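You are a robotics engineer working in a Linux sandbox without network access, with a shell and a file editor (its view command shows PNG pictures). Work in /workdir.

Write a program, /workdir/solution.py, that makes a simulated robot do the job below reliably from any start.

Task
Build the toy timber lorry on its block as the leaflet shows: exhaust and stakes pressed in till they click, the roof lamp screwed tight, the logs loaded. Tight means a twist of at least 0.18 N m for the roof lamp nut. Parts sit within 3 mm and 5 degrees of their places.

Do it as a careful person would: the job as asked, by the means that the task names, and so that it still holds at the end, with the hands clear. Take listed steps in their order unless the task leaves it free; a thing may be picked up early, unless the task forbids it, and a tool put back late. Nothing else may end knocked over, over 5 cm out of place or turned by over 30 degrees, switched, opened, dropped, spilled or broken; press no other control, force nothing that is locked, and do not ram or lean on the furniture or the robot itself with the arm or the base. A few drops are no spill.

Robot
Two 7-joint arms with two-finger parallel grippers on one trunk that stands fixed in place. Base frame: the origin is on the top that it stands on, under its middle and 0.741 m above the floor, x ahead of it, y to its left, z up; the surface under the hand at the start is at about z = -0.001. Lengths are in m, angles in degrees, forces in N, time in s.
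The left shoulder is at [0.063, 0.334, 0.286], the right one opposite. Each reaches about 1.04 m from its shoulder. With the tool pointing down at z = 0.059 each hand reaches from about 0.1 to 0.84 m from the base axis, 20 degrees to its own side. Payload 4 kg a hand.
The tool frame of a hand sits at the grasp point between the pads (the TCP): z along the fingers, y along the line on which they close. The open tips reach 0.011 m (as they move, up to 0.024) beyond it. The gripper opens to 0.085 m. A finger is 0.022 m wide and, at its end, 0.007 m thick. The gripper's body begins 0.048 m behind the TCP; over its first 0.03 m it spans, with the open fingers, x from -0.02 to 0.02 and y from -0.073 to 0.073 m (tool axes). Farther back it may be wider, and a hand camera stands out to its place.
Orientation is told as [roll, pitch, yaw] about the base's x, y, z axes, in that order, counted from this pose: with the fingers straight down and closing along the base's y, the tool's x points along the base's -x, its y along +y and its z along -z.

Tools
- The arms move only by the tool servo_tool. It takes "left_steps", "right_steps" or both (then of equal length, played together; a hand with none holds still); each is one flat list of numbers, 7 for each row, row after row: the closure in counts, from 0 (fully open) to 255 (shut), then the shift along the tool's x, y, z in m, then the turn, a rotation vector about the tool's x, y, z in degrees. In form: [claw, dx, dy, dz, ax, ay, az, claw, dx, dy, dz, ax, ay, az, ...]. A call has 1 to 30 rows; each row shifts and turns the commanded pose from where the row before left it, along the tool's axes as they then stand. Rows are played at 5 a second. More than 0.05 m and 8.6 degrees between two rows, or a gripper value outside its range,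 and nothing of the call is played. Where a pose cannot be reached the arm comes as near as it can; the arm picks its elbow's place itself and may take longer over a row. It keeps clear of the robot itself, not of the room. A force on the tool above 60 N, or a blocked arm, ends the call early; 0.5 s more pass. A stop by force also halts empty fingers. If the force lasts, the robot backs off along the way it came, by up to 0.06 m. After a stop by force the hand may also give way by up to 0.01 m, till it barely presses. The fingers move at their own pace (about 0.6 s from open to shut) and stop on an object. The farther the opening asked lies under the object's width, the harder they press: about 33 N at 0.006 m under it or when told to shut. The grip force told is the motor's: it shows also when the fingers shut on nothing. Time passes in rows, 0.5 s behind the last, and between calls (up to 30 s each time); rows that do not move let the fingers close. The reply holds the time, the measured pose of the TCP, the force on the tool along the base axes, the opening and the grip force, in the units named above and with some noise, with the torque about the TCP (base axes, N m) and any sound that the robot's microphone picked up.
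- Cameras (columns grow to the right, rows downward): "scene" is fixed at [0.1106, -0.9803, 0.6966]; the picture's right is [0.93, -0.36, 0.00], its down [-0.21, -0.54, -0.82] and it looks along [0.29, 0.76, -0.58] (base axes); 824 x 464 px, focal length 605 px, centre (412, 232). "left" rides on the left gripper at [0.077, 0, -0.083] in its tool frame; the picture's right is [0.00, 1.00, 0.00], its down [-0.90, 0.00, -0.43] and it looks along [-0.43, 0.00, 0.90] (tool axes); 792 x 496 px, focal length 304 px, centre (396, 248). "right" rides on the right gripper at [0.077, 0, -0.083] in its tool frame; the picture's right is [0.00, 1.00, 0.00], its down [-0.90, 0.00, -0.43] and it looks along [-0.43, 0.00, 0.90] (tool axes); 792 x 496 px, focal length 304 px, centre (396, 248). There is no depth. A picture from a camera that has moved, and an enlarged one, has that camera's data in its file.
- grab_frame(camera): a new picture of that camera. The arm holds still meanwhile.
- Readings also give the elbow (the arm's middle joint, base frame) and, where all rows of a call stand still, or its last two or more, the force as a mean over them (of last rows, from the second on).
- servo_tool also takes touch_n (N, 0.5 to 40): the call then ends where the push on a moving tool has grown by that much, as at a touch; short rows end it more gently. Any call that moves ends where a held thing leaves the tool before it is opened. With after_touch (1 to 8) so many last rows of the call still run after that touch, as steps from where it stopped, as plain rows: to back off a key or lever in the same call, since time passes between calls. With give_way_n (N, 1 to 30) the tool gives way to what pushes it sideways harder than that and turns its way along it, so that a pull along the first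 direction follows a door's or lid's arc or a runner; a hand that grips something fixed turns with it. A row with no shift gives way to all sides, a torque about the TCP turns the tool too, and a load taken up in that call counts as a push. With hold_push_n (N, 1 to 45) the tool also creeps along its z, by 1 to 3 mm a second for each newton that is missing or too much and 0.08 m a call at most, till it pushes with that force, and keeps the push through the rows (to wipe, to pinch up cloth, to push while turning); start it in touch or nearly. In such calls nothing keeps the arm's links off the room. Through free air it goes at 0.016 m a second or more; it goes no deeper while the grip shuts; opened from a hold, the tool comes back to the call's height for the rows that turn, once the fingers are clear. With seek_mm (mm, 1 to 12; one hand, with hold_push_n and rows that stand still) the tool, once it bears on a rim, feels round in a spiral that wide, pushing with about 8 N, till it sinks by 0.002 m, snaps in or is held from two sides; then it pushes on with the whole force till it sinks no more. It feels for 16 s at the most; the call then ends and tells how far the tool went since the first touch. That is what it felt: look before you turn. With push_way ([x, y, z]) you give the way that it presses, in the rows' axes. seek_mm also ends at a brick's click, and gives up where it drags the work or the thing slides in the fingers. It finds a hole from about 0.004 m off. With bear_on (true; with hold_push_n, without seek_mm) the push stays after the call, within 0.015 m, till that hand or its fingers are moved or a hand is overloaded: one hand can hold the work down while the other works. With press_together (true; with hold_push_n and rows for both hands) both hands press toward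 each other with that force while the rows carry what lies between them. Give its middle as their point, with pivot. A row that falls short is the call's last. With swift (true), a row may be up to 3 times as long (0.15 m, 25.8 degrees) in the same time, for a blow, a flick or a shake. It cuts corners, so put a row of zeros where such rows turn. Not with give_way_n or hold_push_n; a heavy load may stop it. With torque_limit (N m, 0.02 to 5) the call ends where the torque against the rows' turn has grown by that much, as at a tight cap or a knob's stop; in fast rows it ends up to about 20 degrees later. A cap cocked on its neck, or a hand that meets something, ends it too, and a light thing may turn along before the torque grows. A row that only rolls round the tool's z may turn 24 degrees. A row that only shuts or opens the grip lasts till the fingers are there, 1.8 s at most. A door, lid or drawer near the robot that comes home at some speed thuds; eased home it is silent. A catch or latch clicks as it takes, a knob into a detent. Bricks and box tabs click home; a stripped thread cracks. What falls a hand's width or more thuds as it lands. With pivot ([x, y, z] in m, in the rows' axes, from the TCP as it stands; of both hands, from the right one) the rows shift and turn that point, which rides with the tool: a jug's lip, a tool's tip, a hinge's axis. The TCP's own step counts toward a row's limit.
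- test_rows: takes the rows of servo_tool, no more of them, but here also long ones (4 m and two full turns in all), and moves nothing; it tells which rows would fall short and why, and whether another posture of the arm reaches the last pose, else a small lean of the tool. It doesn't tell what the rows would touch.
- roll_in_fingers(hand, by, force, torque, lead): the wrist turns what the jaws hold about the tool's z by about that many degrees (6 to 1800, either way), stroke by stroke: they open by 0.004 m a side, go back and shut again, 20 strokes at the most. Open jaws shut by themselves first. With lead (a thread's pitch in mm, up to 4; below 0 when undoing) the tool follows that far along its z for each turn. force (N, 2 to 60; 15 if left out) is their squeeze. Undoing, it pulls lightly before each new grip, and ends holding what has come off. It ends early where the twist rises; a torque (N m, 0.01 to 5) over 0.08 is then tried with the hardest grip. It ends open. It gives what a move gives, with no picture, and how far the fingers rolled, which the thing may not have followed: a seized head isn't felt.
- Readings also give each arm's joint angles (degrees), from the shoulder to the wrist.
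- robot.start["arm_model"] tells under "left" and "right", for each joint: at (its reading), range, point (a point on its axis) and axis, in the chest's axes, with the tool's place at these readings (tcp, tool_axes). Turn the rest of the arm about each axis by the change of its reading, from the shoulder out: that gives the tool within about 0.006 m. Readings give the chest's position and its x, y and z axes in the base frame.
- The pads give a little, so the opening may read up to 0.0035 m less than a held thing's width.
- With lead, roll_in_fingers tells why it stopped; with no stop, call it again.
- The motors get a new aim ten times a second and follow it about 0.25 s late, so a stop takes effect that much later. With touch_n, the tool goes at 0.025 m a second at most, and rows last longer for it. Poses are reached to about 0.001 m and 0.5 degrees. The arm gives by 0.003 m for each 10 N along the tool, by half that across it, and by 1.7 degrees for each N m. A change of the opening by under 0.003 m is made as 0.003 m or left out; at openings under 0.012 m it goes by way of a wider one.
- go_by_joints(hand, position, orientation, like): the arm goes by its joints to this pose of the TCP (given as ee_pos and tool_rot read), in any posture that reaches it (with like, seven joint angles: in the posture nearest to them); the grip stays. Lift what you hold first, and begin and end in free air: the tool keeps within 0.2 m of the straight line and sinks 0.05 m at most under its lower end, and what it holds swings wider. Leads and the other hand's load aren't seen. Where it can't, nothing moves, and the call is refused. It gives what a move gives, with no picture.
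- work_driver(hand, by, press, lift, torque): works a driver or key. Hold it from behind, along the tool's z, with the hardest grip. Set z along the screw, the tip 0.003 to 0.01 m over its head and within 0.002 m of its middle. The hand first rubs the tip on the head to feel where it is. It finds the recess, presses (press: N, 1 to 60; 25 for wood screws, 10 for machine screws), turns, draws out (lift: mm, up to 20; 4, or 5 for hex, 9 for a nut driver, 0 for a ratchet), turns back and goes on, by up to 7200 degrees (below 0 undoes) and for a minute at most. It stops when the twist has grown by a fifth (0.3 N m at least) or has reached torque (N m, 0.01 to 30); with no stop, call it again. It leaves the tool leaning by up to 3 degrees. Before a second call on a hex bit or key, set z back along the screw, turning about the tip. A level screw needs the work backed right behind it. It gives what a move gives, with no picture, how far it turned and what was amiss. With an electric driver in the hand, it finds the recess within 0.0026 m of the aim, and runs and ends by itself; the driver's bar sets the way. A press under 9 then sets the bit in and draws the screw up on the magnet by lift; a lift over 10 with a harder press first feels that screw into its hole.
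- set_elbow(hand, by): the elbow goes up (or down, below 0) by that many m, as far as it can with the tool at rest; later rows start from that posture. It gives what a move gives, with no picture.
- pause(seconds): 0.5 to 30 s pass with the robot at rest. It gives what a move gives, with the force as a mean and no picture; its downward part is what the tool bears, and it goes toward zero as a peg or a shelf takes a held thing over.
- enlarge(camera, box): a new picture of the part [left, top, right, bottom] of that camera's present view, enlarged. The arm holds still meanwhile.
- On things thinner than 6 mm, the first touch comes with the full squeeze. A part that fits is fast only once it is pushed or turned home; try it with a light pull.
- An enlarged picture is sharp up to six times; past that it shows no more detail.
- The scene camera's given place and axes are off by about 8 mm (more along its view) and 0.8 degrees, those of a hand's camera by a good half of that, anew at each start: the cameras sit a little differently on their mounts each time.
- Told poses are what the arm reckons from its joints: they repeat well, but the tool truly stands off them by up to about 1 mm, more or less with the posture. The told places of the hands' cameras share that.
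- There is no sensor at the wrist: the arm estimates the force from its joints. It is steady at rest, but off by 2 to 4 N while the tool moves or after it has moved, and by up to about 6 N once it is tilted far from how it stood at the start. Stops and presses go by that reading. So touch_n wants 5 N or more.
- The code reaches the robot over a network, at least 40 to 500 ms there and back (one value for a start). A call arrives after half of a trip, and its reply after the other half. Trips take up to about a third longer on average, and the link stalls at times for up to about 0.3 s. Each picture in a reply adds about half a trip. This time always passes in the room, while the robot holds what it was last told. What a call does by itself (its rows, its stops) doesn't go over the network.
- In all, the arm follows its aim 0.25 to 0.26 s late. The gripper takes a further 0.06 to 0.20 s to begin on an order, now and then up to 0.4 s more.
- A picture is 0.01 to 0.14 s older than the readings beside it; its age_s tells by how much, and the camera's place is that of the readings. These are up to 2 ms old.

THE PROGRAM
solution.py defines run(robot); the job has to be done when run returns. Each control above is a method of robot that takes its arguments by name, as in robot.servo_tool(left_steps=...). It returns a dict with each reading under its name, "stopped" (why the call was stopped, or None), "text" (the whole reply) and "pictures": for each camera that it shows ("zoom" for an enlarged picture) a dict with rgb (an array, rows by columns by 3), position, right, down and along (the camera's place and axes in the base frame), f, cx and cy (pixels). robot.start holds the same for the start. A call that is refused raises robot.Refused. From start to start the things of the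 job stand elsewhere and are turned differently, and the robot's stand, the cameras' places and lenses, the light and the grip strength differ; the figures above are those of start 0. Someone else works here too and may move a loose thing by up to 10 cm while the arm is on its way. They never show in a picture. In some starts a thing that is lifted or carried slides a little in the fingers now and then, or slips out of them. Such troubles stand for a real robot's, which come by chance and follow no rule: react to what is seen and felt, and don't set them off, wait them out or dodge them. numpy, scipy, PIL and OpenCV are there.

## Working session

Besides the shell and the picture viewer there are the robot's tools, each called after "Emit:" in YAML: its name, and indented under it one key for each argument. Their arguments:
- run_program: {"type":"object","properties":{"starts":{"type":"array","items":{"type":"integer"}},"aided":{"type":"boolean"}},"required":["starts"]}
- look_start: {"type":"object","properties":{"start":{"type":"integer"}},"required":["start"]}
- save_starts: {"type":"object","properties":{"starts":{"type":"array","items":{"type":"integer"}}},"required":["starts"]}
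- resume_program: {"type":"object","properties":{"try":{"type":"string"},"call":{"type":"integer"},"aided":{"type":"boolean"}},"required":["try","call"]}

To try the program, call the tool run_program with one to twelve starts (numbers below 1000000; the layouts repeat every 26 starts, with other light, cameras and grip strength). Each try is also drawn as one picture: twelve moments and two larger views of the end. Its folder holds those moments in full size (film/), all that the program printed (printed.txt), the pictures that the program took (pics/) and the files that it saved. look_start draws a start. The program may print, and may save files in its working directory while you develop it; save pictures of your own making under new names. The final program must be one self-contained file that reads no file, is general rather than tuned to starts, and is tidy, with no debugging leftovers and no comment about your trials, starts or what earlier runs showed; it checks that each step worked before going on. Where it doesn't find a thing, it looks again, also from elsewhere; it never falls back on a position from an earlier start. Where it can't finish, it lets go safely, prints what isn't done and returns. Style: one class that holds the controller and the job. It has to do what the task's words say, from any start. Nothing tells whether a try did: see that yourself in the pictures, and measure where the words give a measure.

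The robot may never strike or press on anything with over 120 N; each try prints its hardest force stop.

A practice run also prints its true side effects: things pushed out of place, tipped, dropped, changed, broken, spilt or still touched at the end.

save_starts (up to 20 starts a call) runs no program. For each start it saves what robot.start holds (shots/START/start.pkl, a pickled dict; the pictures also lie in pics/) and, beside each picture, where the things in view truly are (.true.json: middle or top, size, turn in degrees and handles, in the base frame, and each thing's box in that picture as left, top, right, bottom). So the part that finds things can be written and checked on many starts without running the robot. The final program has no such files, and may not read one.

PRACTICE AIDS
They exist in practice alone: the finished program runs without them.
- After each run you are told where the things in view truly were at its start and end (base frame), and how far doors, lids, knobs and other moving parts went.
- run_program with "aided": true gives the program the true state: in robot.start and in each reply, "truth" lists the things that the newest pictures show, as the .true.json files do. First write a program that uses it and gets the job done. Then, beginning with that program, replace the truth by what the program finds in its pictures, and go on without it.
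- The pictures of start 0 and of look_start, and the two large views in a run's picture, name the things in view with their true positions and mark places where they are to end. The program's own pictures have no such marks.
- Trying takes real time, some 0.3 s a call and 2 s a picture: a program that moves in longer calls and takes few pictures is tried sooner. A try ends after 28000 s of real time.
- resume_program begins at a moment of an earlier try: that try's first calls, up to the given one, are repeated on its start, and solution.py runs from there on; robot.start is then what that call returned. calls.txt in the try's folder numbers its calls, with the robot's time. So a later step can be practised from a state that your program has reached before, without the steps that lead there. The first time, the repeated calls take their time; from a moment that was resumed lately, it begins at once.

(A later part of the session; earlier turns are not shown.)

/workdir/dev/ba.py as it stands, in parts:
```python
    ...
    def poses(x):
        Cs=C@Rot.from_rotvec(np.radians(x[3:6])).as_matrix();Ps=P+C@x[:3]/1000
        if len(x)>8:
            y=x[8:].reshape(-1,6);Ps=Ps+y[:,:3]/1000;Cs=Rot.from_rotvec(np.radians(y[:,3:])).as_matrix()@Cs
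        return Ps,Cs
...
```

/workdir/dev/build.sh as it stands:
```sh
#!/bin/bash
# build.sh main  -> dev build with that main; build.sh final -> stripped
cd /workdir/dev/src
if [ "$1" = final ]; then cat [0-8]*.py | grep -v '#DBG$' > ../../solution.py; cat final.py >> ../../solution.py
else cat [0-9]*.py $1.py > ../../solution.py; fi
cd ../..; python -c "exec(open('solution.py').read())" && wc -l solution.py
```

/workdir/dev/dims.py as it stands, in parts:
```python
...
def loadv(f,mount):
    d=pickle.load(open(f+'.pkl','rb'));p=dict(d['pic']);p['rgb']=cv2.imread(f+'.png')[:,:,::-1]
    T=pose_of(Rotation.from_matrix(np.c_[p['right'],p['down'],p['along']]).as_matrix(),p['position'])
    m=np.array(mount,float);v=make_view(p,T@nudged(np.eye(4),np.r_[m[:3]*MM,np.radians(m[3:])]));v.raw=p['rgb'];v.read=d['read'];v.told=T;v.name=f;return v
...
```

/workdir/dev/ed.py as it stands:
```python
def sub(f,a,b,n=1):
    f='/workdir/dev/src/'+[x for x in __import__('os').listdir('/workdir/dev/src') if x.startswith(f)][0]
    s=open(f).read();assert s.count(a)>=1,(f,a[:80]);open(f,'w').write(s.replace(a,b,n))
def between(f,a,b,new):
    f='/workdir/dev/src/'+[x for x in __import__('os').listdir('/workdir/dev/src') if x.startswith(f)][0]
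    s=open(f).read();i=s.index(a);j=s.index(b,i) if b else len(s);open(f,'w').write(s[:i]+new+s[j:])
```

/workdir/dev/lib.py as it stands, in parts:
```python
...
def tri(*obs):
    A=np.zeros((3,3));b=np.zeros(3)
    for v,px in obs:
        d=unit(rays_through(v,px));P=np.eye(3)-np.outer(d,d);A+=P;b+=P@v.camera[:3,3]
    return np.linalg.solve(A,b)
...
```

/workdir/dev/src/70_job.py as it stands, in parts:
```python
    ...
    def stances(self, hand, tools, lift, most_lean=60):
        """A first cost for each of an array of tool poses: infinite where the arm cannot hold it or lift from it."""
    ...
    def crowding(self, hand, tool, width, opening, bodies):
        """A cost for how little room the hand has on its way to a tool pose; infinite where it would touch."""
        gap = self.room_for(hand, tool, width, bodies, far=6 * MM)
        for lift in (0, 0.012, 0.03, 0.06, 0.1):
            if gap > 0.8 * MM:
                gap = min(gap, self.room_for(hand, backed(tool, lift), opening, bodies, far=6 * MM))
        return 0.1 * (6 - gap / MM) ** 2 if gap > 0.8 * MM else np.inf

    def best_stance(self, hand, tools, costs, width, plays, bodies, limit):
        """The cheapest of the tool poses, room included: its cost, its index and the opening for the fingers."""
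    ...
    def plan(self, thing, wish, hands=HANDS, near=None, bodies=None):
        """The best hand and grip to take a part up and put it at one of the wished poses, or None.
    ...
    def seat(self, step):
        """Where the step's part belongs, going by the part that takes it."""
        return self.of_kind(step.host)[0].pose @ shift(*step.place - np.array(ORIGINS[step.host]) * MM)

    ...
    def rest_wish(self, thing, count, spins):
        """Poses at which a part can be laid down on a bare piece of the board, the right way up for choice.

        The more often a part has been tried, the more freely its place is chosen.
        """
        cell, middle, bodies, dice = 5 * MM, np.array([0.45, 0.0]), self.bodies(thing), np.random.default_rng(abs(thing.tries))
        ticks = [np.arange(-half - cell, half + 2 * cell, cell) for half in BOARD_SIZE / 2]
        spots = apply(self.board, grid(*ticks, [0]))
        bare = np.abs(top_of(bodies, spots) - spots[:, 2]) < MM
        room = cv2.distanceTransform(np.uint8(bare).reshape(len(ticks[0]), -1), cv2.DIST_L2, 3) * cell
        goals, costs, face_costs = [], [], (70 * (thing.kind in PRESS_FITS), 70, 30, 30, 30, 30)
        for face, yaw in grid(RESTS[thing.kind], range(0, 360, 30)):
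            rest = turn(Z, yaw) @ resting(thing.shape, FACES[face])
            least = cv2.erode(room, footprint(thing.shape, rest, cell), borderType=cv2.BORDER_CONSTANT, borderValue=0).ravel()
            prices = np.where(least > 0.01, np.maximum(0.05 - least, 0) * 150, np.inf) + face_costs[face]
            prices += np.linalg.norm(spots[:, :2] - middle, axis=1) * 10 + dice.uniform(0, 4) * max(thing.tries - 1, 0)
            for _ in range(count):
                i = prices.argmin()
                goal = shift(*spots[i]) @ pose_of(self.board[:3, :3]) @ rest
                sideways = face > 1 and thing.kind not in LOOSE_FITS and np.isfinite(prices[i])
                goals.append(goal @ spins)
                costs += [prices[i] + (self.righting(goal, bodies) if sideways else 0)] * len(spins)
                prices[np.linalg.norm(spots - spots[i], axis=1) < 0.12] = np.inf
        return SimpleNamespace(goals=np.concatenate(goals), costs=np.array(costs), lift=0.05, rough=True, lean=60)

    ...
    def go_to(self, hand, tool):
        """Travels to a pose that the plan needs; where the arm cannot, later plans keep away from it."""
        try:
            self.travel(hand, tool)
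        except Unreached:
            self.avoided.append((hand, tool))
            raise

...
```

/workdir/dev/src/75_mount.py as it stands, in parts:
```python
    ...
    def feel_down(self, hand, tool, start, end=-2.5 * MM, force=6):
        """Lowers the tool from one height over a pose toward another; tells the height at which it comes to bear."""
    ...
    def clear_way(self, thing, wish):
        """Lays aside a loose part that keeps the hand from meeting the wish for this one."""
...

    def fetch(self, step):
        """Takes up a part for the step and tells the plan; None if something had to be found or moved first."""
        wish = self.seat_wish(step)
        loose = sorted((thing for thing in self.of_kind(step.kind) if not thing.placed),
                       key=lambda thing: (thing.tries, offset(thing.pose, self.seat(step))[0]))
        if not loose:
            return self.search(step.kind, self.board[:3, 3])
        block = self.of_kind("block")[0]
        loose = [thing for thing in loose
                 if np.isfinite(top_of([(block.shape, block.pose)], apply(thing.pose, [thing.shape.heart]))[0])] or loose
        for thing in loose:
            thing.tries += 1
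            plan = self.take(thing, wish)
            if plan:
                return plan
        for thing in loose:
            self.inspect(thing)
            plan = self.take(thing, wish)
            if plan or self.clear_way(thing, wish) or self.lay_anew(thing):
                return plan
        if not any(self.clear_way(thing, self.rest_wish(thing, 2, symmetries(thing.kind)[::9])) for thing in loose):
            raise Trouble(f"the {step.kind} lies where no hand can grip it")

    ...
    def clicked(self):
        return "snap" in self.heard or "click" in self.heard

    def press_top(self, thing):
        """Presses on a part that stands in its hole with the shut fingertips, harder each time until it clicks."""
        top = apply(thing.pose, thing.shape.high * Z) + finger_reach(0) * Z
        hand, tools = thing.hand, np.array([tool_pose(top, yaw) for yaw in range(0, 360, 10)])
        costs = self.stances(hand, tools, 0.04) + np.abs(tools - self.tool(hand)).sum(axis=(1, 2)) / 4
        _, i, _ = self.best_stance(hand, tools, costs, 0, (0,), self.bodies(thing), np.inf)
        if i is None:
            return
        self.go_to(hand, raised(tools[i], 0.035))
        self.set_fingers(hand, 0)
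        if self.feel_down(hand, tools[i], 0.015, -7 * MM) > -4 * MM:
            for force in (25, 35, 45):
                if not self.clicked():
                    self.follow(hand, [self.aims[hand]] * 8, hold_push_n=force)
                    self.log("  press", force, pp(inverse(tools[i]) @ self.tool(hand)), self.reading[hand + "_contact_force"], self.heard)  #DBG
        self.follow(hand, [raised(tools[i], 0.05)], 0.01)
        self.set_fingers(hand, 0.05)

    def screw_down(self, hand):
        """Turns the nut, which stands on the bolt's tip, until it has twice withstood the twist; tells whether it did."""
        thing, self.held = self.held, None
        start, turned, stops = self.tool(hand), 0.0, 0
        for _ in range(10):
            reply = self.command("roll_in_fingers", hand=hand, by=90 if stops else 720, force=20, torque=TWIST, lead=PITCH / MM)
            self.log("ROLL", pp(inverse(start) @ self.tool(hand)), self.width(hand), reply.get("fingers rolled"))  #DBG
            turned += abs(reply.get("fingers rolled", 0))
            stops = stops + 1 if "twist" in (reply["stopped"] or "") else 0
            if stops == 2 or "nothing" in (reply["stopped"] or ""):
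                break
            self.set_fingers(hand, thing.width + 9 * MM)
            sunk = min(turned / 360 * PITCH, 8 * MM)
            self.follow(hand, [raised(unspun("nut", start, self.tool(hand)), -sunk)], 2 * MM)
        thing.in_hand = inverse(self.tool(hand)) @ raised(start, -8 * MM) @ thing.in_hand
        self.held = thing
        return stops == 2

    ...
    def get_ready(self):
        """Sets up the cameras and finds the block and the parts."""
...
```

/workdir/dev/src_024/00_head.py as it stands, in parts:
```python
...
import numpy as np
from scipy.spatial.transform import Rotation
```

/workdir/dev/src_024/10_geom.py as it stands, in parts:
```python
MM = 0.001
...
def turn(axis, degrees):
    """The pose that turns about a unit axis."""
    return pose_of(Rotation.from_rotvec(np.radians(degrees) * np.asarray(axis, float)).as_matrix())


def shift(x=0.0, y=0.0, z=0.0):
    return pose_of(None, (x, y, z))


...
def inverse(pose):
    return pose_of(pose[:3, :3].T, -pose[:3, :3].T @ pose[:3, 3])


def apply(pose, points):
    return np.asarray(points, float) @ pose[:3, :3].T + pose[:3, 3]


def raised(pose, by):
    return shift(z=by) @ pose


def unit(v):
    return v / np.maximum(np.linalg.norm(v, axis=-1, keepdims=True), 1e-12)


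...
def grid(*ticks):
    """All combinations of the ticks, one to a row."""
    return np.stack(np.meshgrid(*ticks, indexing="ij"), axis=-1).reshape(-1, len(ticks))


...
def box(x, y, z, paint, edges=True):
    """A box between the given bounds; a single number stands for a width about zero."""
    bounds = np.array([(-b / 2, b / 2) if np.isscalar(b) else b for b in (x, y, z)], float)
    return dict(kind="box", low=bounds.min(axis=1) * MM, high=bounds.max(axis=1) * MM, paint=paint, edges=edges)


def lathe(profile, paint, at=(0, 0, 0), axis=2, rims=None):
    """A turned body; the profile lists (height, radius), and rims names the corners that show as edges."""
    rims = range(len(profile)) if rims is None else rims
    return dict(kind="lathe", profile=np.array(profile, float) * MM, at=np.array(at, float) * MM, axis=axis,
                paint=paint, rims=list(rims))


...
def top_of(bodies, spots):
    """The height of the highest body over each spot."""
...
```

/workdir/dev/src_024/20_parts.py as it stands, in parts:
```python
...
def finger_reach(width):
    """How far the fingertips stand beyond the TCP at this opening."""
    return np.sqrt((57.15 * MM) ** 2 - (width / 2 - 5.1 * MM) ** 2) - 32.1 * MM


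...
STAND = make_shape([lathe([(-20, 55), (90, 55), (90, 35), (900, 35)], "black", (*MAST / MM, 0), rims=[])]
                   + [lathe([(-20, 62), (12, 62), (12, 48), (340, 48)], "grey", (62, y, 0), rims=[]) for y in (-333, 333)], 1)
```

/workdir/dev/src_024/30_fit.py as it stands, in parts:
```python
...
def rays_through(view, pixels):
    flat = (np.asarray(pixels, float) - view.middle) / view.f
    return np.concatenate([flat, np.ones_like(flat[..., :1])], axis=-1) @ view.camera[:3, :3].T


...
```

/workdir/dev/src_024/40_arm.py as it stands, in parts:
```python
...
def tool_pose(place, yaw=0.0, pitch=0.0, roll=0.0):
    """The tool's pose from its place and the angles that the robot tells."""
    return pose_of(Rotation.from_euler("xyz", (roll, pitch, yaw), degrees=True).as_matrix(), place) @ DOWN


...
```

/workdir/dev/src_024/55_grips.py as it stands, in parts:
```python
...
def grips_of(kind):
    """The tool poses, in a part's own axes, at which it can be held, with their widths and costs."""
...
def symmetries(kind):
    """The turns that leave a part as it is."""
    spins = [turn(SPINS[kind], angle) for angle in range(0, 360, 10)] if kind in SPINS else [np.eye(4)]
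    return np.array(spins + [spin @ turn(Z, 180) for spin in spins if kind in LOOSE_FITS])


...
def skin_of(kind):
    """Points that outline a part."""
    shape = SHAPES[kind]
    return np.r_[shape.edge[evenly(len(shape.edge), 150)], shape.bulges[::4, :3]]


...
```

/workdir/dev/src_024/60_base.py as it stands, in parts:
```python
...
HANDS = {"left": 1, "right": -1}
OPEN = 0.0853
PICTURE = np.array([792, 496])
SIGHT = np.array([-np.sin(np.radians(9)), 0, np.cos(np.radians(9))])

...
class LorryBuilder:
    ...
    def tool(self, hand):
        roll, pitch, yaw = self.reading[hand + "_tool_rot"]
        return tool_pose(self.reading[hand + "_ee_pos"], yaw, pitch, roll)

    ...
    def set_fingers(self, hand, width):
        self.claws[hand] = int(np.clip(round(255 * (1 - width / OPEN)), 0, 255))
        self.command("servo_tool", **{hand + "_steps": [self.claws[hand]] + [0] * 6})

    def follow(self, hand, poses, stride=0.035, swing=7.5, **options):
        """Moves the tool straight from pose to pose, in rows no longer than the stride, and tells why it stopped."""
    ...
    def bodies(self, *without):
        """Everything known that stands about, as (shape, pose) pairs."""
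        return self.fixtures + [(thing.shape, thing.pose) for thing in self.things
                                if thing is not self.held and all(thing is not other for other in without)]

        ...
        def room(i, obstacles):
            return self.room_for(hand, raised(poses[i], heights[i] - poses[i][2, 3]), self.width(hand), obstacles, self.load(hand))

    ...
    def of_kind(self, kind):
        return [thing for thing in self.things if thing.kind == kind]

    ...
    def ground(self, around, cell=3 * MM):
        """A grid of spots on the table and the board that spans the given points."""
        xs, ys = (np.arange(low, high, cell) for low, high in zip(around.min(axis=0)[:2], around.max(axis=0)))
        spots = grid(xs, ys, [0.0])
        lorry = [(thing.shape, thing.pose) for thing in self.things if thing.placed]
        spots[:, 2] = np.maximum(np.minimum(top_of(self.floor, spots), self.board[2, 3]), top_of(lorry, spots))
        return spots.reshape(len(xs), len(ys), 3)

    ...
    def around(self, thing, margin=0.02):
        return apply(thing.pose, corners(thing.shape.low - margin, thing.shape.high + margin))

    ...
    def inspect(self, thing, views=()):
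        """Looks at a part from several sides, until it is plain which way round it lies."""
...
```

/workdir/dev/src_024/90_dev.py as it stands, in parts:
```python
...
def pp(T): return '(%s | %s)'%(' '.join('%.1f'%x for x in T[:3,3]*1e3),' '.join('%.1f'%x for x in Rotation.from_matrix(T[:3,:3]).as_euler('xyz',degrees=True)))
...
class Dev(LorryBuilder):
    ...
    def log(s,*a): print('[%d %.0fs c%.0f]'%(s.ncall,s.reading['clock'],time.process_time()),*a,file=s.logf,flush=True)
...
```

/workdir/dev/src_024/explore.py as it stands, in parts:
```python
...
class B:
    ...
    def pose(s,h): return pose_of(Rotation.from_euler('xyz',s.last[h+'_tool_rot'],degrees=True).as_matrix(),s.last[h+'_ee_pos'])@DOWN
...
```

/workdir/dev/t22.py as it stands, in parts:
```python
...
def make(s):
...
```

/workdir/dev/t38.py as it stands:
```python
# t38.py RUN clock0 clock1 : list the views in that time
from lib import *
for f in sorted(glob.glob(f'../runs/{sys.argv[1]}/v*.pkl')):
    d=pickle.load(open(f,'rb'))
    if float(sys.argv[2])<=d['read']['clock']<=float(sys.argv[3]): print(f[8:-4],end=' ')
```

View /workdir/dev/m.png

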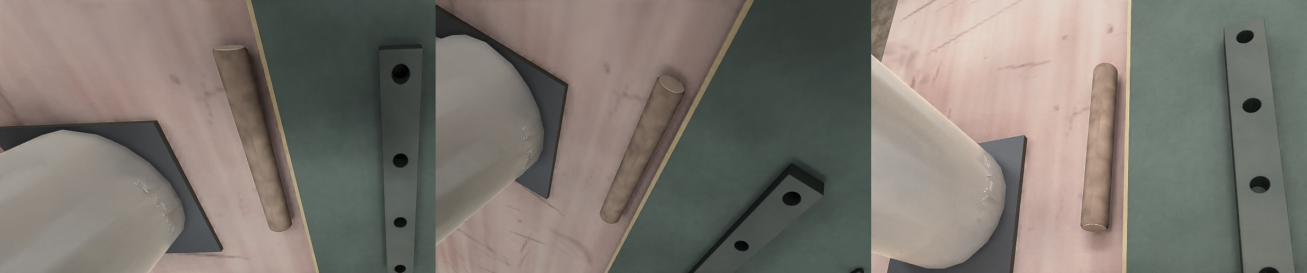

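```bash
cd /workdir/dev; cat lib.py | head -50; sed -n 1,227p src/10_geom.py | grep -n '^def \|"""' | cut -c1-170
```

```text
import sys,pickle,glob,os,time
exec(''.join(open(f).read() for f in sorted(glob.glob('/workdir/dev/src/[0-8]*.py'))))
np.set_printoptions(precision=2,suppress=True,linewidth=190)
def loadv(f):
    f=f[:-4] if f[-4:] in('.pkl','.png') else f
    d=pickle.load(open(f+'.pkl','rb'));p=dict(d['pic']);p['rgb']=cv2.imread(f+'.png')[:,:,::-1]
    v=make_view(p,d['camera'],[(hand_model(round(d['width']/MM)),d['tool'])]);v.raw=p['rgb'];v.d=d;v.tool=d['tool'];v.name=f;return v
def overlay(v,bodies,others=(),im=None,col=(255,255,0),r=7):
    im=np.ascontiguousarray(v.raw[:,:,::-1]).copy() if im is None else im
    for sh,T in bodies:
        own,px,n,sc=edge_samples(v,sh,T,others,3000)
        for p in px: cv2.circle(im,tuple(int(round(a*8)) for a in p),r,col,-1,cv2.LINE_AA,3)
    return im
def sheet(ims,cols,sc,out='/workdir/dev/m.png'):
    h=max(i.shape[0] for i in ims);w=max(i.shape[1] for i in ims)
    ims=[cv2.copyMakeBorder(i,0,h-i.shape[0],0,w-i.shape[1],0) for i in ims]
    ims=ims+[np.zeros_like(ims[0])]*(-len(ims)%cols)
    M=np.vstack([np.hstack(ims[i:i+cols]) for i in range(0,len(ims),cols)])
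    cv2.imwrite(out,cv2.resize(M,None,fx=sc,fy=sc,interpolation=cv2.INTER_AREA))
def tri(*obs):
    A=np.zeros((3,3));b=np.zeros(3)
    for v,px in obs:
        d=unit(rays_through(v,px));P=np.eye(3)-np.outer(d,d);A+=P;b+=P@v.camera[:3,3]
    return np.linalg.solve(A,b)
def rtool(r,h):
    a=r[h+'_tool_rot'];return tool_pose(r[h+'_ee_pos'],a[2],a[1],a[0])
def pp(T): return '%s %s'%((T[:3,3]*1e3).round(1),Rotation.from_matrix(T[:3,:3]).as_euler('xyz',degrees=True).round(1))
import json
NAMES={'building block':'block','lorry underframe':'underframe','lorry wheel set':'wheel set','lorry deck':'deck','lorry bonnet':'bonnet','lorry cab':'cab','roof lamp nut':'nut','exhaust stack':'exhaust','yellow log stake':'stake','toy log':'log'}
def shot_truth(s):
    seen={}
    for f in sorted(glob.glob(f'/workdir/shots/{s}/pics/*.true.json')):
        for t in json.load(open(f))['things']: seen[(t['name'],tuple(t['centre']))]=t
    return list(seen.values())
def true_board(T):
    st=[t for t in T if 'stake' in t['name']];ex=[t for t in T if 'exhaust' in t['name']]
    if len(st)==4: R=turn(Z,st[0]['yaw']);return shift(*np.mean([t['centre'] for t in st],0))@R@shift(-.251,.095,-.027)
    return shift(*ex[0]['centre'])@turn(Z,ex[0]['yaw'])@shift(.3,-.122,-.040)
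def survey_views(run): return [loadv(f) for f in sorted(glob.glob(run+'/v00[0-5].pkl'))]
def run_truth(run,s):
    T={(t['name'],tuple(t['centre'])):t for t in shot_truth(s%26)} if not os.path.exists(run+'/truth.pkl') else {}
    if os.path.exists(run+'/truth.pkl'): T={(t['name'],tuple(t['centre'])):t for t in pickle.load(open(run+'/truth.pkl','rb'))}
    return list(T.values())
def truth_pose(t):
    k=NAMES[t['name']];sh=SHAPES[k];R=turn(Z,t['yaw']+180)
    if k=='nut' and t['tilt']>60: R=R@turn(Y,t['tilt'])
    return k,shift(*t['centre'])@R@shift(*-sh.centre)
8:def turn(axis, degrees):
9:    """The pose that turns about a unit axis."""
13:def shift(x=0.0, y=0.0, z=0.0):
17:def pose_of(rotation=None, place=(0, 0, 0)):
25:def inverse(pose):
29:def apply(pose, points):
33:def raised(pose, by):
37:def unit(v):
41:def rotvec(rotation):
45:def angle_between(a, b):
49:def nudged(pose, step):
50:    """The pose shifted by step[:3] and turned about its own origin by step[3:], in outer axes."""
54:def difference(pose, start):
55:    """The step that nudges start into pose."""
59:def offset(pose, start):
60:    """How far apart two poses are: metres and degrees."""
65:def grid(*ticks):
66:    """All combinations of the ticks, one to a row."""
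72:def box(x, y, z, paint, edges=True):
73:    """A box between the given bounds; a single number stands for a width about zero."""
78:def lathe(profile, paint, at=(0, 0, 0), axis=2, rims=None):
79:    """A turned body; the profile lists (height, radius), and rims names the corners that show as edges."""
85:def spot(at, radius, axis=2, paint="hole"):
86:    """A round mark on a face, such as the mouth of a hole."""
90:def line(start, end):
91:    """A straight mark on a face."""
95:def axes_about(axis):
99:def corners(low, high):
103:def make_shape(items, spacing=2.5 * MM, **facts):
104:    """Compiles boxes and turned bodies into solids for rays and distances, and into samples of their edges."""
152:def with_bounds(shape):
160:def distance(shape, points):
161:    """Signed distance from points, in the shape's own axes, to the shape."""
169:def clearance(points, radii, bodies, far=0.03):
170:    """The least gap between balls and (shape, pose) bodies; gaps beyond far all count as far."""
180:def cast(shape, eye, rays, grow=0.0):
181:    """Where rays from the eye first meet the shape, as multiples of their length, and in which solid."""
196:def top_of(bodies, spots):
197:    """The height of the highest body over each spot."""
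207:def evenly(count, most):
211:def outline(shape, eye, most=2000):
212:    """The edge samples that an eye, given in the shape's own axes, can see, with their directions."""
```

```bash
cd /workdir/dev; V=$(python t38.py 025_start16 1200 1250); echo $V; cat > t42.py <<'EOF'
from t22 import *
vs=[loadv('../runs/'+n) for n in sys.argv[1:]]
W=vs[0].raw.shape[1]*.55
def on(v,px,z): 
    d=rays_through(v,np.array(px)/.55);return ((v.camera[:3,3]+d*(z-v.camera[2,3])/d[2])*1e3).round(1)
print(tri((vs[0],np.array([156,122])/.55),(vs[1],np.array([565-W,84])/.55),(vs[2],np.array([1023-2*W,136])/.55))*1e3)
print(tri((vs[0],np.array([220,251])/.55),(vs[1],np.array([546-W,196])/.55))*1e3)
print(on(vs[0],[0,127],0.002),on(vs[1],[0,33],.002))
b=make(16);b.verbose=True
for st in b.steps[:-1]:
    th=[t for t in b.of_kind(st.kind) if not t.placed and not (t.kind=='log' and t.pose[0,3]<.2)]
    if th: th[0].pose=b.seat(st);th[0].placed=True
th=[t for t in b.things if not t.placed][0];print(pp(th.pose),pp(b.board))
th.pose=shift(.1726,-.3016,b.board[2,3]-.0008)@turn(Z,88.1)
g=grips_of('log');bodies=b.bodies(th);picks=th.pose@symmetries('log')@g.poses[:,None]
print(picks.shape);t=time.time();out=[]
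for hand in HANDS:
    c=b.stances(hand,picks,.07);print(hand,np.isfinite(c).sum())
    for gi,i in np.argwhere(np.isfinite(c)):
        k=b.crowding(hand,picks[gi,i],.0163,.0233,bodies)
        if np.isfinite(k): out.append((k+c[gi,i]+g.costs[gi],k,hand,pp(g.poses[gi]),pp(picks[gi,i])))
print(time.time()-t,len(out))
for o in sorted(out)[:12]: print(o)
EOF
python t42.py $V 2>&1 | grep -v Gimbal; sed -n 160,206p src/10_geom.py
```

```text
025_start16/v083 025_start16/v084 025_start16/v085
[ 113.46 -281.73   -1.64]
[ 110.18 -386.3    -5.28]
[  25.7 -280.3    2. ] [  22.7 -295.3    2. ]
[ 173. -302.    4.] [  0.   0. -92.] [353.2 -74.    6. ] [  0.   0. -90.]
(1152, 72, 4, 4)
left 2828
right 2654
12.297900438308716 12
(np.float64(8.740566131008157), np.float64(2.649690011561624), 'left', '[14.   0.  23.3] [180. -15.   0.]', '[ 172.1 -315.6   28.5] [-180.   -15.   -91.9]')
(np.float64(8.740566131008187), np.float64(2.6496900115616526), 'left', '[ 14.    0.  -23.3] [ 0. 15.  0.]', '[ 172.1 -315.6   28.5] [-180.   -15.   -91.9]')
(np.float64(8.749769394676141), np.float64(2.649690011561596), 'left', '[14.   0.  23.3] [180.  15. 180.]', '[ 172.1 -315.6   28.5] [-180.    15.    88.1]')
(np.float64(8.749769394676171), np.float64(2.649690011561624), 'left', '[ 14.   -0.  -23.3] [  0. -15. 180.]', '[ 172.1 -315.6   28.5] [180.   15.   88.1]')
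(np.float64(9.31336878148474), np.float64(2.626770452131048), 'left', '[ 13.7   0.  -24.4] [ 0. 15.  0.]', '[ 172.1 -315.3   29.6] [-180.   -15.   -91.9]')
(np.float64(9.31336878148474), np.float64(2.626770452131048), 'left', '[13.7  0.  24.4] [180. -15.   0.]', '[ 172.1 -315.3   29.6] [-180.   -15.   -91.9]')
(np.float64(9.327246885290918), np.float64(2.626770452131048), 'left', '[ 13.7  -0.  -24.4] [  0. -15. 180.]', '[ 172.1 -315.3   29.6] [180.   15.   88.1]')
(np.float64(9.327246885290918), np.float64(2.626770452131048), 'left', '[13.7  0.  24.4] [180.  15. 180.]', '[ 172.1 -315.3   29.6] [-180.    15.    88.1]')
(np.float64(10.696151062498515), np.float64(2.6396920905474373), 'left', '[  2.1  -0.  -21.2] [  0. -45. 180.]', '[ 172.5 -303.7   26.4] [180.   45.   88.1]')
(np.float64(10.696151062498515), np.float64(2.6396920905474373), 'left', '[ 2.1  0.  21.2] [180.  45. 180.]', '[ 172.5 -303.7   26.4] [-180.    45.    88.1]')
(np.float64(11.325194089566967), np.float64(2.6686796505385115), 'left', '[ 1.3  0.  22. ] [180.  45. 180.]', '[ 172.6 -302.9   27.2] [-180.    45.    88.1]')
(np.float64(11.32519408956697), np.float64(2.6686796505385115), 'left', '[  1.3  -0.  -22. ] [  0. -45. 180.]', '[ 172.6 -302.9   27.2] [180.   45.   88.1]')
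def distance(shape, points):
    """Signed distance from points, in the shape's own axes, to the shape."""
    apart = np.abs(points[:, None] - shape.middle)
    flat = np.where(shape.radial > 0, -1.0, apart - shape.half)
    ring = np.sqrt((apart ** 2 * shape.radial).sum(axis=2)) - shape.radius
    outside = np.sqrt((np.maximum(flat, 0) ** 2).sum(axis=2) + np.maximum(ring, 0) ** 2)
    return (outside + np.minimum(np.maximum(flat.max(axis=2), ring), 0)).min(axis=1)


def clearance(points, radii, bodies, far=0.03):
    """The least gap between balls and (shape, pose) bodies; gaps beyond far all count as far."""
    least = far
    for shape, pose in bodies:
        own = apply(inverse(pose), points)
        close = np.maximum(shape.low - own, own - shape.high).max(axis=1) - radii < least
        if close.any():
            least = min(least, (distance(shape, own[close]) - radii[close]).min())
    return least


def cast(shape, eye, rays, grow=0.0):
    """Where rays from the eye first meet the shape, as multiples of their length, and in which solid."""
    apart = eye - shape.middle
    half = np.maximum(shape.half + grow, 0)
    scale = 1 / np.where(np.abs(rays) < 1e-9, 1e-9, rays)[:, None]
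    mid, wide = -apart * scale, half * np.abs(scale)
    near, far = (mid - wide).max(axis=2), (mid + wide).min(axis=2)
    a = rays ** 2 @ shape.radial.T + 1e-12
    b = rays @ (shape.radial * apart).T
    root = b * b - a * ((shape.radial * apart ** 2).sum(axis=1) - (shape.radius + grow) ** 2)
    wide = np.sqrt(np.maximum(root, 0))
    near, far = np.maximum(near, (-b - wide) / a), np.minimum(far, (wide - b) / a)
    near[(near >= far) | (far < 0)] = np.inf
    return near.min(axis=1), near.argmin(axis=1)


def top_of(bodies, spots):
    """The height of the highest body over each spot."""
    eye, top = 100 * Z, np.full(len(spots), -np.inf)
    for shape, pose in bodies:
        box = apply(pose, shape.box)[:, :2]
        near = np.flatnonzero(((spots[:, :2] >= box.min(axis=0)) & (spots[:, :2] <= box.max(axis=0))).all(axis=1))
        rays = spots[near] * (1, 1, 0) - eye
        top[near] = np.maximum(top[near], eye[2] * (1 - cast(shape, apply(inverse(pose), eye), rays @ pose[:3, :3])[0]))
    return top
```

```bash
cd /workdir/dev; cat src/00_head.py; cat exp.sh; cat src/e4.py; cat > /tmp/e.py <<'EOF'
from ed import *
sub('20','''[lathe([(-20, 62), (12, 62), (12, 48), (340, 48)], "grey", (62, y, 0), rims=[]) for y in (-333, 333)], 1)''',
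'''[lathe([(-20, 48), (340, 48)], "grey", (62, y, 0), rims=[]) for y in (-333, 333)]
                   + [box((9, 115), (y - 53, y + 53), (-20, 3), "grey", False) for y in (-333, 333)], 1)''')
between('75','    def press_top(self, thing):','    def screw_down(','''    def press_top(self, thing):
        """Presses on a part that stands in its hole with the shut fingertips, harder each time until it clicks."""
        top = apply(thing.pose, thing.shape.high * Z) + finger_reach(0) * Z
        hand, tools = thing.hand, np.array([tool_pose(top, yaw) for yaw in range(0, 360, 10)])
        costs = self.stances(hand, tools, 0.04) + np.abs(tools - self.tool(hand)).sum(axis=(1, 2)) / 4
        _, i, _ = self.best_stance(hand, tools, costs, 0, (0,), self.bodies(thing), np.inf)
        if i is None:
            return
        if self.touch_top(hand, tools[i]):
            for force in (25, 35, 45):
                if not self.clicked():
                    self.follow(hand, [self.aims[hand]] * 8, hold_push_n=force)
                    self.log("  press", force, pp(inverse(tools[i]) @ self.tool(hand)), self.reading[hand + "_contact_force"], self.heard)  #DBG
        self.leave_top(hand)

''')
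sub('75','''    def fetch(self, step):''','''    def touch_top(self, hand, tool):
        """Sets the shut fingertips down at a tool pose, and tells whether they bear on something there."""
        self.go_to(hand, raised(tool, 0.035))
        self.set_fingers(hand, 0)
        return self.feel_down(hand, tool, 0.015, -7 * MM) > -4 * MM

    def leave_top(self, hand):
        self.follow(hand, [raised(self.aims[hand], 0.06)], 0.01)
        self.set_fingers(hand, 0.05)

    def drag_out(self, thing):
        """Rolls or drags a part away from what it lies against, with the shut fingertips on its top; tells if there was room."""
        bodies, skin = self.bodies(thing), apply(thing.pose, skin_of(thing.kind))
        spots = self.ground(self.around(thing, 0.05)).reshape(-1, 3)
        walls = spots[top_of(bodies, spots) > skin[:, 2].min() + 3 * MM]
        top = apply(thing.pose, thing.shape.heart)
        top[2] = max(top_of([(thing.shape, thing.pose)], top[None])[0], top[2])
        sides = [unit(side * axis * (1, 1, 0)) for axis in thing.pose[:3, :3].T if abs(axis[2]) < 0.7 for side in (1, -1)]
        way = min(sides, key=lambda way: np.exp(-cdist((skin + 0.014 * way)[:, :2], walls[:, :2]) / 0.01).sum() - way @ (MIDDLE - top))
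        choices = grid((0, 180), (0, -15, 15, -30, 30), (0, -0.2, 0.2))
        along = np.cross(Z, way) * np.ptp(skin @ np.cross(Z, way))
        tools = np.array([tool_pose(top - 7 * MM * way + aside * along, np.degrees(np.arctan2(way[1], way[0])) + flip, 0, roll)
                          @ shift(z=-finger_reach(0) - abs(roll) * 0.12 * MM) for flip, roll, aside in choices])
        stroke = shift(*0.028 * way)
        bodies += [(shape, inverse(stroke) @ pose) for shape, pose in bodies]
        for hand in sorted(HANDS, key=lambda hand: self.stances(hand, tools, 0.04).min()):
            i = self.best_stance(hand, tools, self.stances(hand, tools, 0.04) + 5 * np.abs(choices[:, 2]), 0, (0,), bodies, np.inf)[1]
            if i is not None:
                self.log("drag", thing.kind, hand, pp(tools[i]), way)  #DBG
                self.set_fingers(hand, 0)
                if self.touch_top(hand, tools[i]):
                    self.follow(hand, [stroke @ self.aims[hand]], 1.5 * MM, hold_push_n=6)
                self.leave_top(hand)
                thing.pose = shift(*0.014 * way) @ thing.pose
                self.inspect(thing)
                return True
        return False

    def fetch(self, step):''')
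sub('75','''        if not any(self.clear_way(thing, self.rest_wish(thing, 2, symmetries(thing.kind)[::9])) for thing in loose):
''','''        if not any(self.clear_way(thing, self.rest_wish(thing, 2, symmetries(thing.kind)[::9])) or self.drag_out(thing)
                   for thing in loose):
''')
sub('70','cell, middle, bodies, dice = 5 * MM, np.array([0.45, 0.0]), self','cell, bodies, dice = 5 * MM, self')
sub('70','spots[:, :2] - middle, axis=1','(spots - MIDDLE)[:, :2], axis=1')
sub('60','OPEN = 0.0853\n','OPEN = 0.0853\nMIDDLE = np.array([0.45, 0.0, 0.0])\n')
sub('00','from scipy.spatial.transform','from scipy.spatial.distance import cdist\nfrom scipy.spatial.transform')
EOF
PYTHONPATH=. python /tmp/e.py; cat > src/e5.py <<'EOF'

def run(robot):
    b=Dev(robot)
    try:
        b.get_ready()
        th=min(b.of_kind('log'),key=lambda t:t.pose[0,3]);b.inspect(th)
        b.log('DRAG',b.drag_out(th));b.log('PLAN',bool(b.plan(th,b.rest_wish(th,2,symmetries('log')[::9]))))
        th=b.of_kind('deck')[0];b.inspect(th);b.log('DRAG',b.drag_out(th))
        th=b.of_kind('bonnet')[0];b.inspect(th);b.log('DRAG',b.drag_out(th))
    except Exception:
        import traceback;b.log(traceback.format_exc());print('CRASH')
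EOF
./build.sh e5
```

```text
"""Builds the toy timber lorry on its block."""

from functools import lru_cache
from types import SimpleNamespace

import cv2
import numpy as np
from scipy.spatial.transform import Rotation
#!/bin/bash
cd /workdir/dev/src; cat [0-9]*.py exp.py $1.py > ../../solution.py
def experiment(b):
    h='right'
    st=pickle.load(open('/workdir/shots/0/start.pkl','rb')) if False else None
    def J(tag): b.st(tag,h);b.log('    J',b.joints(h),b.reading[h+'_elbow'])
    def test(G):
        row=inverse(b.tool(h))@G
        r=b.robot.test_rows(right_steps=[170,*row[:3,3],*np.degrees(rotvec(row))]);b.log('TEST',pp(G),r['text'][:500].replace('\n',' / '),[k for k in r])
    b.claws[h]=170;J('start')
    b.follow(h,[raised(b.tool(h),.08)]);J('up')
    b.command('set_elbow',hand=h,by=0.3);J('elbow')
    for x in (.1,.07,.04,.0,-.04):
        test(tool_pose((x,.2,.1),151))
    for x,y in ((.1,0),(.07,0),(.12,.05),(.06,.08),(.03,.08),(.03,-.08),(0,-.1),(.15,.333),(.1,.27)):
        test(tool_pose((x,y,.06),151))
    b.follow(h,[tool_pose((-.04,.2,.2),151)]);J('toward pole')
    b.follow(h,[tool_pose((.2,.2,.2),151)]);J('back')
    b.follow(h,[tool_pose((.2,.2,.2),a) for a in (200,250,300,331)]);J('turn')
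    b.follow(h,[tool_pose((.2,.2,.2),a) for a in (200,151,100,50,0,-29)]);J('turn')
    try: b.command('go_by_joints',hand=h,position=[.3,-.6,.36],orientation=[0,0,135]);J('joints')
    except Exception as e: b.log(e)
2101 solution.py
```

Emit:
run_program:
  starts: [16]
  aided: true

```text
start 16: the program ran to its end; ended at 391 s after 147 calls; force stops 0; side effects: none; picture: runs/026_start16/film.png
truly, at the start (base frame, m): building block middle [0.34, -0.074, 0.026], turned -90.0 degrees; lorry underframe middle [0.482, -0.07, 0.056], turned 96.0 degrees; lorry wheel set middle [0.354, 0.119, 0.029], turned 117.0 degrees; lorry wheel set middle [0.388, 0.333, 0.024], turned 180.0 degrees; lorry deck middle [0.161, -0.048, 0.013], turned -80.0 degrees; lorry bonnet middle [0.257, 0.37, 0.016], turned -167.0 degrees; lorry cab middle [0.348, 0.216, 0.033], turned -41.0 degrees; toy log middle [0.173, -0.302, 0.004], turned 88.0 degrees; toy log middle [0.252, -0.465, 0.014], turned -138.0 degrees; toy log middle [0.465, -0.415, 0.014], turned 152.0 degrees; roof lamp nut middle [0.671, 0.143, 0.008], turned -164.0 degrees; yellow log stake middle [0.259, -0.259, 0.033], turned -90.0 degrees; yellow log stake middle [0.258, -0.303, 0.033], turned -90.0 degrees; yellow log stake middle [0.258, -0.347, 0.033], turned -90.0 degrees; yellow log stake middle [0.258, -0.391, 0.033], turned -90.0 degrees; exhaust stack middle [0.479, 0.225, 0.046], turned -90.0 degrees
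truly, at the end (base frame, m): building block middle [0.34, -0.074, 0.026], turned -90.0 degrees; lorry underframe middle [0.482, -0.07, 0.056], turned 96.0 degrees; lorry wheel set middle [0.126, 0.202, 0.019], turned 137.0 degrees; lorry wheel set middle [0.354, 0.119, 0.029], turned 117.0 degrees; lorry wheel set middle [0.388, 0.333, 0.024], turned 180.0 degrees; lorry deck middle [0.158, -0.049, 0.013], turned -78.0 degrees; lorry bonnet middle [0.247, 0.392, 0.01], turned -166.0 degrees; lorry cab middle [0.348, 0.216, 0.033], turned -41.0 degrees; toy log middle [0.159, -0.302, 0.004], turned 88.0 degrees; toy log middle [0.252, -0.465, 0.014], turned -138.0 degrees; toy log middle [0.465, -0.415, 0.014], turned 152.0 degrees; roof lamp nut middle [0.671, 0.143, 0.008], turned -164.0 degrees; yellow log stake middle [0.259, -0.259, 0.033], turned -90.0 degrees; yellow log stake middle [0.258, -0.303, 0.033], turned -90.0 degrees; yellow log stake middle [0.258, -0.347, 0.033], turned -90.0 degrees; exhaust stack middle [0.479, 0.225, 0.046], turned -90.0 degrees
```

```bash
cd /workdir/runs; awk '/refit block/{p=1} p' 026_start16/log.txt | cut -c1-200
```

```text
[48 135s c26] refit block (339.9 -75.3 4.5 | 0.0 0.0 89.4) share 0.96 rating 1.21 [(229, 0), (191, 0)] err [-0.1 -1.3 -2. ] yaw -1 tilt 0
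[52 143s c27] refit block (339.4 -73.6 5.2 | 0.0 -0.0 89.5) share 0.90 rating 1.15 [(399, 0)] err [-0.6  0.4 -1.3] yaw -1 tilt 0
[57 155s c27] refit log (172.7 -302.1 4.2 | -0.0 0.0 88.0) share 0.94 rating 1.15 [(67, 0)] err [-0.3 -0.1  0.2] yaw -180 tilt 34
[62 168s c28] refit log (172.9 -302.4 4.1 | 0.0 -0.0 88.0) share 0.95 rating 1.20 [(138, 0)] err [-0.1 -0.4  0.1] yaw -180 tilt 34
[62 168s c28] drag log left (180.1 -295.7 37.9 | 165.0 0.0 -2.0) [-0.999  0.035  0.   ]
[72 199s c28]   > servo_tool | stopped in row 19 (left hand): TOUCH
[72 199s c28]   down (0.2 -1.0 1.5 | 0.0 0.3 -0.1) [-0.3, -0.4, 0.6]
[78 213s c28] refit log (157.7 -302.4 3.9 | 0.0 -0.0 88.0) share 0.98 rating 1.23 [(73, 0)] err [-1.3 -0.4 -0.1] yaw -180 tilt 131
[86 235s c29] refit log (158.8 -302.3 4.3 | -0.0 0.0 88.0) share 0.98 rating 1.23 [(145, 0)] err [-0.2 -0.3  0.3] yaw -180 tilt 131
[86 235s c29] DRAG True
[86 235s c32] plan log left 10.6 grip (0.0 0.0 22.0 | 180.0 0.0 180.0) pick (162.6 -302.4 26.0 | 170.0 -0.0 -92.0) put (444.3 151.2 35.1 | -180.0 -0.0 119.5) 23
[86 235s c32] PLAN True
[90 248s c32] refit deck (162.6 -48.1 3.1 | -7.1 1.4 100.1) share 0.99 rating 1.24 [(222, 0), (163, 0), (79, 0), (33, 0)] err [ 0.3 -0.1  0.5] yaw 0 tilt 7
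[95 254s c33] refit deck (162.6 -47.6 2.7 | -7.0 1.3 100.1) share 0.96 rating 1.21 [(443, 0)] err [0.3 0.4 0.1] yaw 0 tilt 7
[95 254s c33] drag deck left (168.6 -45.7 39.5 | 180.0 0.0 10.2) [-0.984 -0.178 -0.   ]
[106 286s c33]   > servo_tool | stopped in row 18 (left hand): TOUCH
[106 286s c33]   down (0.5 -0.5 -1.2 | -0.2 -0.3 -0.1) [0.5, -0.8, 0.4]
[112 299s c33] refit deck (158.2 -48.2 2.4 | -6.5 1.2 101.8) share 0.95 rating 1.20 [(226, 0)] err [-1.   0.8 -0.1] yaw -0 tilt 7
[117 312s c34] refit deck (159.0 -48.2 2.6 | -6.4 1.3 101.8) share 0.94 rating 1.19 [(437, 0)] err [-0.2  0.7  0. ] yaw -0 tilt 7
[117 312s c34] DRAG True
[121 326s c34] refit bonnet (258.5 365.9 0.5 | -15.3 0.0 12.4) share 0.97 rating 1.22 [(67, 0), (67, 2), (53, 0), (53, 2), (33, 246)] err [ 1.5 -0.3 -2.1] yaw -1 tilt 15
[128 346s c35] refit bonnet (256.7 364.8 1.5 | -15.3 -0.2 12.6) share 0.98 rating 1.23 [(157, 129), (108, 217), (126, 522), (98, 527), (88, 723)] err [-0.4 -1.5 -1.1] yaw -0 tilt 15
[128 346s c35] drag bonnet left (264.4 363.1 55.0 | -165.0 0.0 102.5) [-0.217  0.976 -0.   ]
[134 361s c35]   > servo_tool | stopped in row 16 (left hand): TOUCH
[134 361s c35]   down (0.1 -0.7 -2.2 | 0.1 -0.1 0.0) [0.3, -1.3, 0.5]
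[140 371s c35] refit bonnet (245.2 391.5 -4.6 | -0.0 -0.0 14.3) share 0.97 rating 1.22 [(101, 39)] err [-1.1 -0.4 -0.7] yaw 0 tilt 0
[147 391s c36] refit bonnet (246.9 392.2 -4.7 | -0.0 -0.0 14.4) share 0.96 rating 1.21 [(165, 201)] err [ 0.6  0.4 -0.8] yaw 0 tilt 0
[147 391s c36] DRAG True
```

```bash
cd /workdir/runs; for s in 22 2 23; do echo "== $s"; awk '/=== STEP/{if(n>3)print name, n; name=$0; n=0} /  down/{n++} END{if(n>3)print name,n}' 025_start$s/log.txt; done; awk '/STEP stake/{p=1} /STEP log/{p=0} p' 025_start22/log.txt | grep -v 'TOUCH\|refit\|HEARD\|host' | awk '/plan/{last=$0; next} /gripped/{print last} {print}' | cut -c1-175 | head -90
```

```text
== 22
[232 465s c36] === STEP exhaust [ 0.009 -0.019  0.054] 14
[355 668s c41] === STEP cab [0.045 0.    0.064] 23
[583 1246s c54] === STEP stake [-0.094 -0.023  0.054] 4
== 2
[171 334s c34] === STEP deck [0.    0.    0.052] 7
[310 578s c41] === STEP cab [0.045 0.    0.064] 17
== 23
[51 166s c27] === STEP underframe [0.   0.   0.03] 10
[506 1109s c51] === STEP stake [-0.02  -0.023  0.054]
[519 1142s c52] plan stake left 0.4 grip (0.0 0.0 49.0 | 180.0 0.0 180.0) pick (256.0 -200.1 54.4 | -180.0 0.0 -153.7) put (340.0 -24.9 107.2 | 180.0 -0.1 86.3) 26
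[523 1149s c52] gripped stake width 11.7 of 12.0 off (-0.3 0.3 0.6 | -0.1 -0.2 0.4) 25.9
[529 1162s c52] in hand stake (0.0 0.0 0.4 | -0.0 0.1 -0.0) 0.89
[529 1162s c52] lorry (-0.8 -0.1 -0.2 | 0.1 0.1 -0.3) 0.91
[534 1168s c52] in hand stake (0.2 0.1 -0.2 | 0.1 -0.1 -0.0) 0.93
[534 1168s c52] lorry (-0.2 0.1 -0.2 | 0.1 0.0 -0.0) 0.88
[537 1173s c52]   down (0.1 -0.1 -9.6 | -0.1 0.3 -0.2) [2.3, 0.7, 2.8]
[537 1173s c52]   rim error -0.4
[541 1180s c52]   down (-0.5 -0.0 -1.0 | 0.1 -0.1 -0.2) [0.8, 0.7, 2.3]
[542 1182s c52]   push 4 (-0.6 0.4 -0.8 | 0.2 -0.1 -0.2) [-0.7, 2.9, 12.3] 
[543 1183s c52]   push 7 (-0.6 0.4 -0.7 | 0.1 -0.2 -0.2) [-0.3, 2.8, 15.7] 
[544 1184s c52]   push 10 (-1.1 0.4 0.2 | 0.1 -0.3 -0.2) [-1.1, 4.0, 20.4] 
[545 1185s c52]   push 13 (-1.1 0.5 6.0 | 0.2 -0.3 -0.2) [-1.3, 1.7, 14.9] heard: snap
[549 1191s c52] === STEP stake [-0.02   0.023  0.054]
[557 1204s c53] plan stake left 0.6 grip (0.0 0.0 49.0 | 180.0 0.0 180.0) pick (260.3 -243.4 54.4 | -180.0 0.0 -83.7) put (294.5 -30.8 106.9 | -179.9 0.1 55.8) 26
[561 1212s c53] gripped stake width 12.0 of 12.0 off (-0.5 -0.1 -0.5 | -0.2 0.2 -0.0) 25.7
[566 1221s c53] in hand stake (-0.2 -0.2 -0.1 | -0.3 0.1 -0.0) 0.86
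[566 1221s c53] lorry (0.7 0.4 0.1 | 0.1 -0.1 0.0) 0.92
[570 1225s c53] in hand stake (0.0 0.2 -0.1 | 0.2 -0.0 -0.0) 0.89
[570 1225s c53] lorry (-0.0 -0.1 -0.0 | 0.1 0.0 0.0) 0.92
[573 1231s c54]   down (0.3 -0.2 -9.4 | -0.2 -0.0 0.1) [1.2, -1.5, 0.6]
[573 1231s c54]   rim error -0.6
[577 1238s c54]   down (0.1 0.2 -1.3 | 0.1 -0.0 -0.2) [2.4, 0.4, 1.2]
[578 1240s c54]   push 4 (-0.1 0.5 -1.1 | 0.1 -0.0 -0.2) [0.6, 2.6, 10.8] 
[579 1241s c54]   push 7 (-0.5 0.3 0.0 | -0.0 -0.0 -0.2) [-0.6, 3.9, 15.5] heard: snap
[583 1246s c54] === STEP stake [-0.094 -0.023  0.054]
[591 1260s c54] plan stake left 0.7 grip (0.0 0.0 49.0 | 180.0 0.0 180.0) pick (265.3 -287.3 54.5 | -180.0 0.0 -123.7) put (348.0 -99.0 106.8 | 180.0 -0.4 -164.1) 26
[595 1267s c54] gripped stake width 11.7 of 12.0 off (0.6 0.4 0.4 | 0.3 -0.1 -0.1) 25.9
[600 1274s c54] in hand stake (0.1 0.0 -0.0 | -0.2 -0.0 0.0) 0.83
[600 1274s c54] lorry (0.4 -0.7 0.1 | 0.0 -0.2 0.3) 0.95
[605 1280s c54] in hand stake (0.1 -0.0 -0.0 | 0.0 0.0 -0.0) 0.82
[605 1280s c55] lorry (-0.2 -0.1 0.5 | -0.2 -0.1 -0.1) 0.95
[608 1285s c55]   down (-0.3 0.0 -9.6 | -0.3 -0.0 0.1) [1.3, -0.1, 2.6]
[608 1285s c55]   rim error -0.4
[612 1291s c55]   down (0.1 -0.1 -8.3 | -0.2 -0.0 0.1) [0.6, -1.3, 1.7]
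[615 1297s c55]   down (0.1 -0.1 -1.0 | 0.1 0.4 -0.4) [1.4, -0.9, 2.4]
[616 1298s c55]   push 4 (0.2 0.1 -0.8 | 0.1 0.3 -0.4) [0.3, 1.3, 11.1] 
[617 1300s c55]   push 7 (0.1 0.1 -0.6 | 0.2 0.2 -0.4) [0.4, 1.5, 15.8] 
[618 1301s c55]   push 10 (-0.6 -0.3 -0.0 | 0.2 -0.0 -0.5) [0.3, 3.4, 19.5] 
[619 1302s c55]   push 13 (-0.7 -0.6 4.3 | 0.2 -0.1 -0.4) [1.2, 3.8, 18.1] 
[628 1318s c55]   down (-0.5 -0.6 -0.3 | 0.3 0.2 -0.1) [0.7, -1.0, 2.9]
[629 1320s c55]   press 25 (-1.9 -2.6 0.8 | 0.9 -0.1 -0.2) [-0.7, 4.1, 25.4] 
[630 1322s c55]   press 35 (-3.7 -2.6 1.9 | 1.0 -0.3 -0.2) [0.6, 6.8, 34.6] heard: snap
[632 1325s c55] === STEP stake [-0.094  0.023  0.054]
[639 1338s c55] plan stake left 1.0 grip (0.0 0.0 49.0 | 180.0 0.0 180.0) pick (269.5 -331.4 54.4 | -180.0 0.0 -13.7) put (303.0 -104.2 107.2 | 180.0 0.3 -43.9) 26
[643 1345s c55] gripped stake width 11.7 of 12.0 off (-0.1 0.2 -0.3 | 0.1 -0.3 0.1) 26.0
[648 1352s c55] in hand stake (0.1 0.1 -0.6 | -0.1 -0.1 -0.0) 0.91
[648 1352s c55] lorry (0.2 -0.4 -0.1 | -0.3 -0.1 -0.1) 0.88
[652 1357s c56] in hand stake (0.0 -0.1 -0.1 | -0.2 0.0 -0.0) 0.91
[652 1357s c56] lorry (0.1 0.7 -0.3 | 0.1 -0.1 0.1) 0.86
[655 1363s c56]   down (0.4 -0.0 -10.6 | 0.0 -0.1 0.0) [0.4, -0.2, 2.5]
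[655 1363s c56]   rim error 0.6
[659 1368s c56]   down (0.2 0.3 -8.5 | 0.0 -0.1 0.0) [1.6, 0.6, 2.7]
[662 1374s c56]   down (0.4 0.1 -1.0 | 0.0 -0.1 0.0) [0.6, -0.3, 3.4]
[663 1376s c56]   push 4 (-0.0 0.4 -0.7 | -0.1 0.1 0.0) [-0.9, 2.2, 12.0] 
[664 1377s c56]   push 7 (0.3 -0.1 -0.4 | -0.2 0.2 0.0) [-1.8, 2.4, 16.3] 
[665 1378s c56]   push 10 (0.2 0.2 1.0 | -0.2 0.4 0.0) [-1.1, 2.6, 18.1] heard: snap
```

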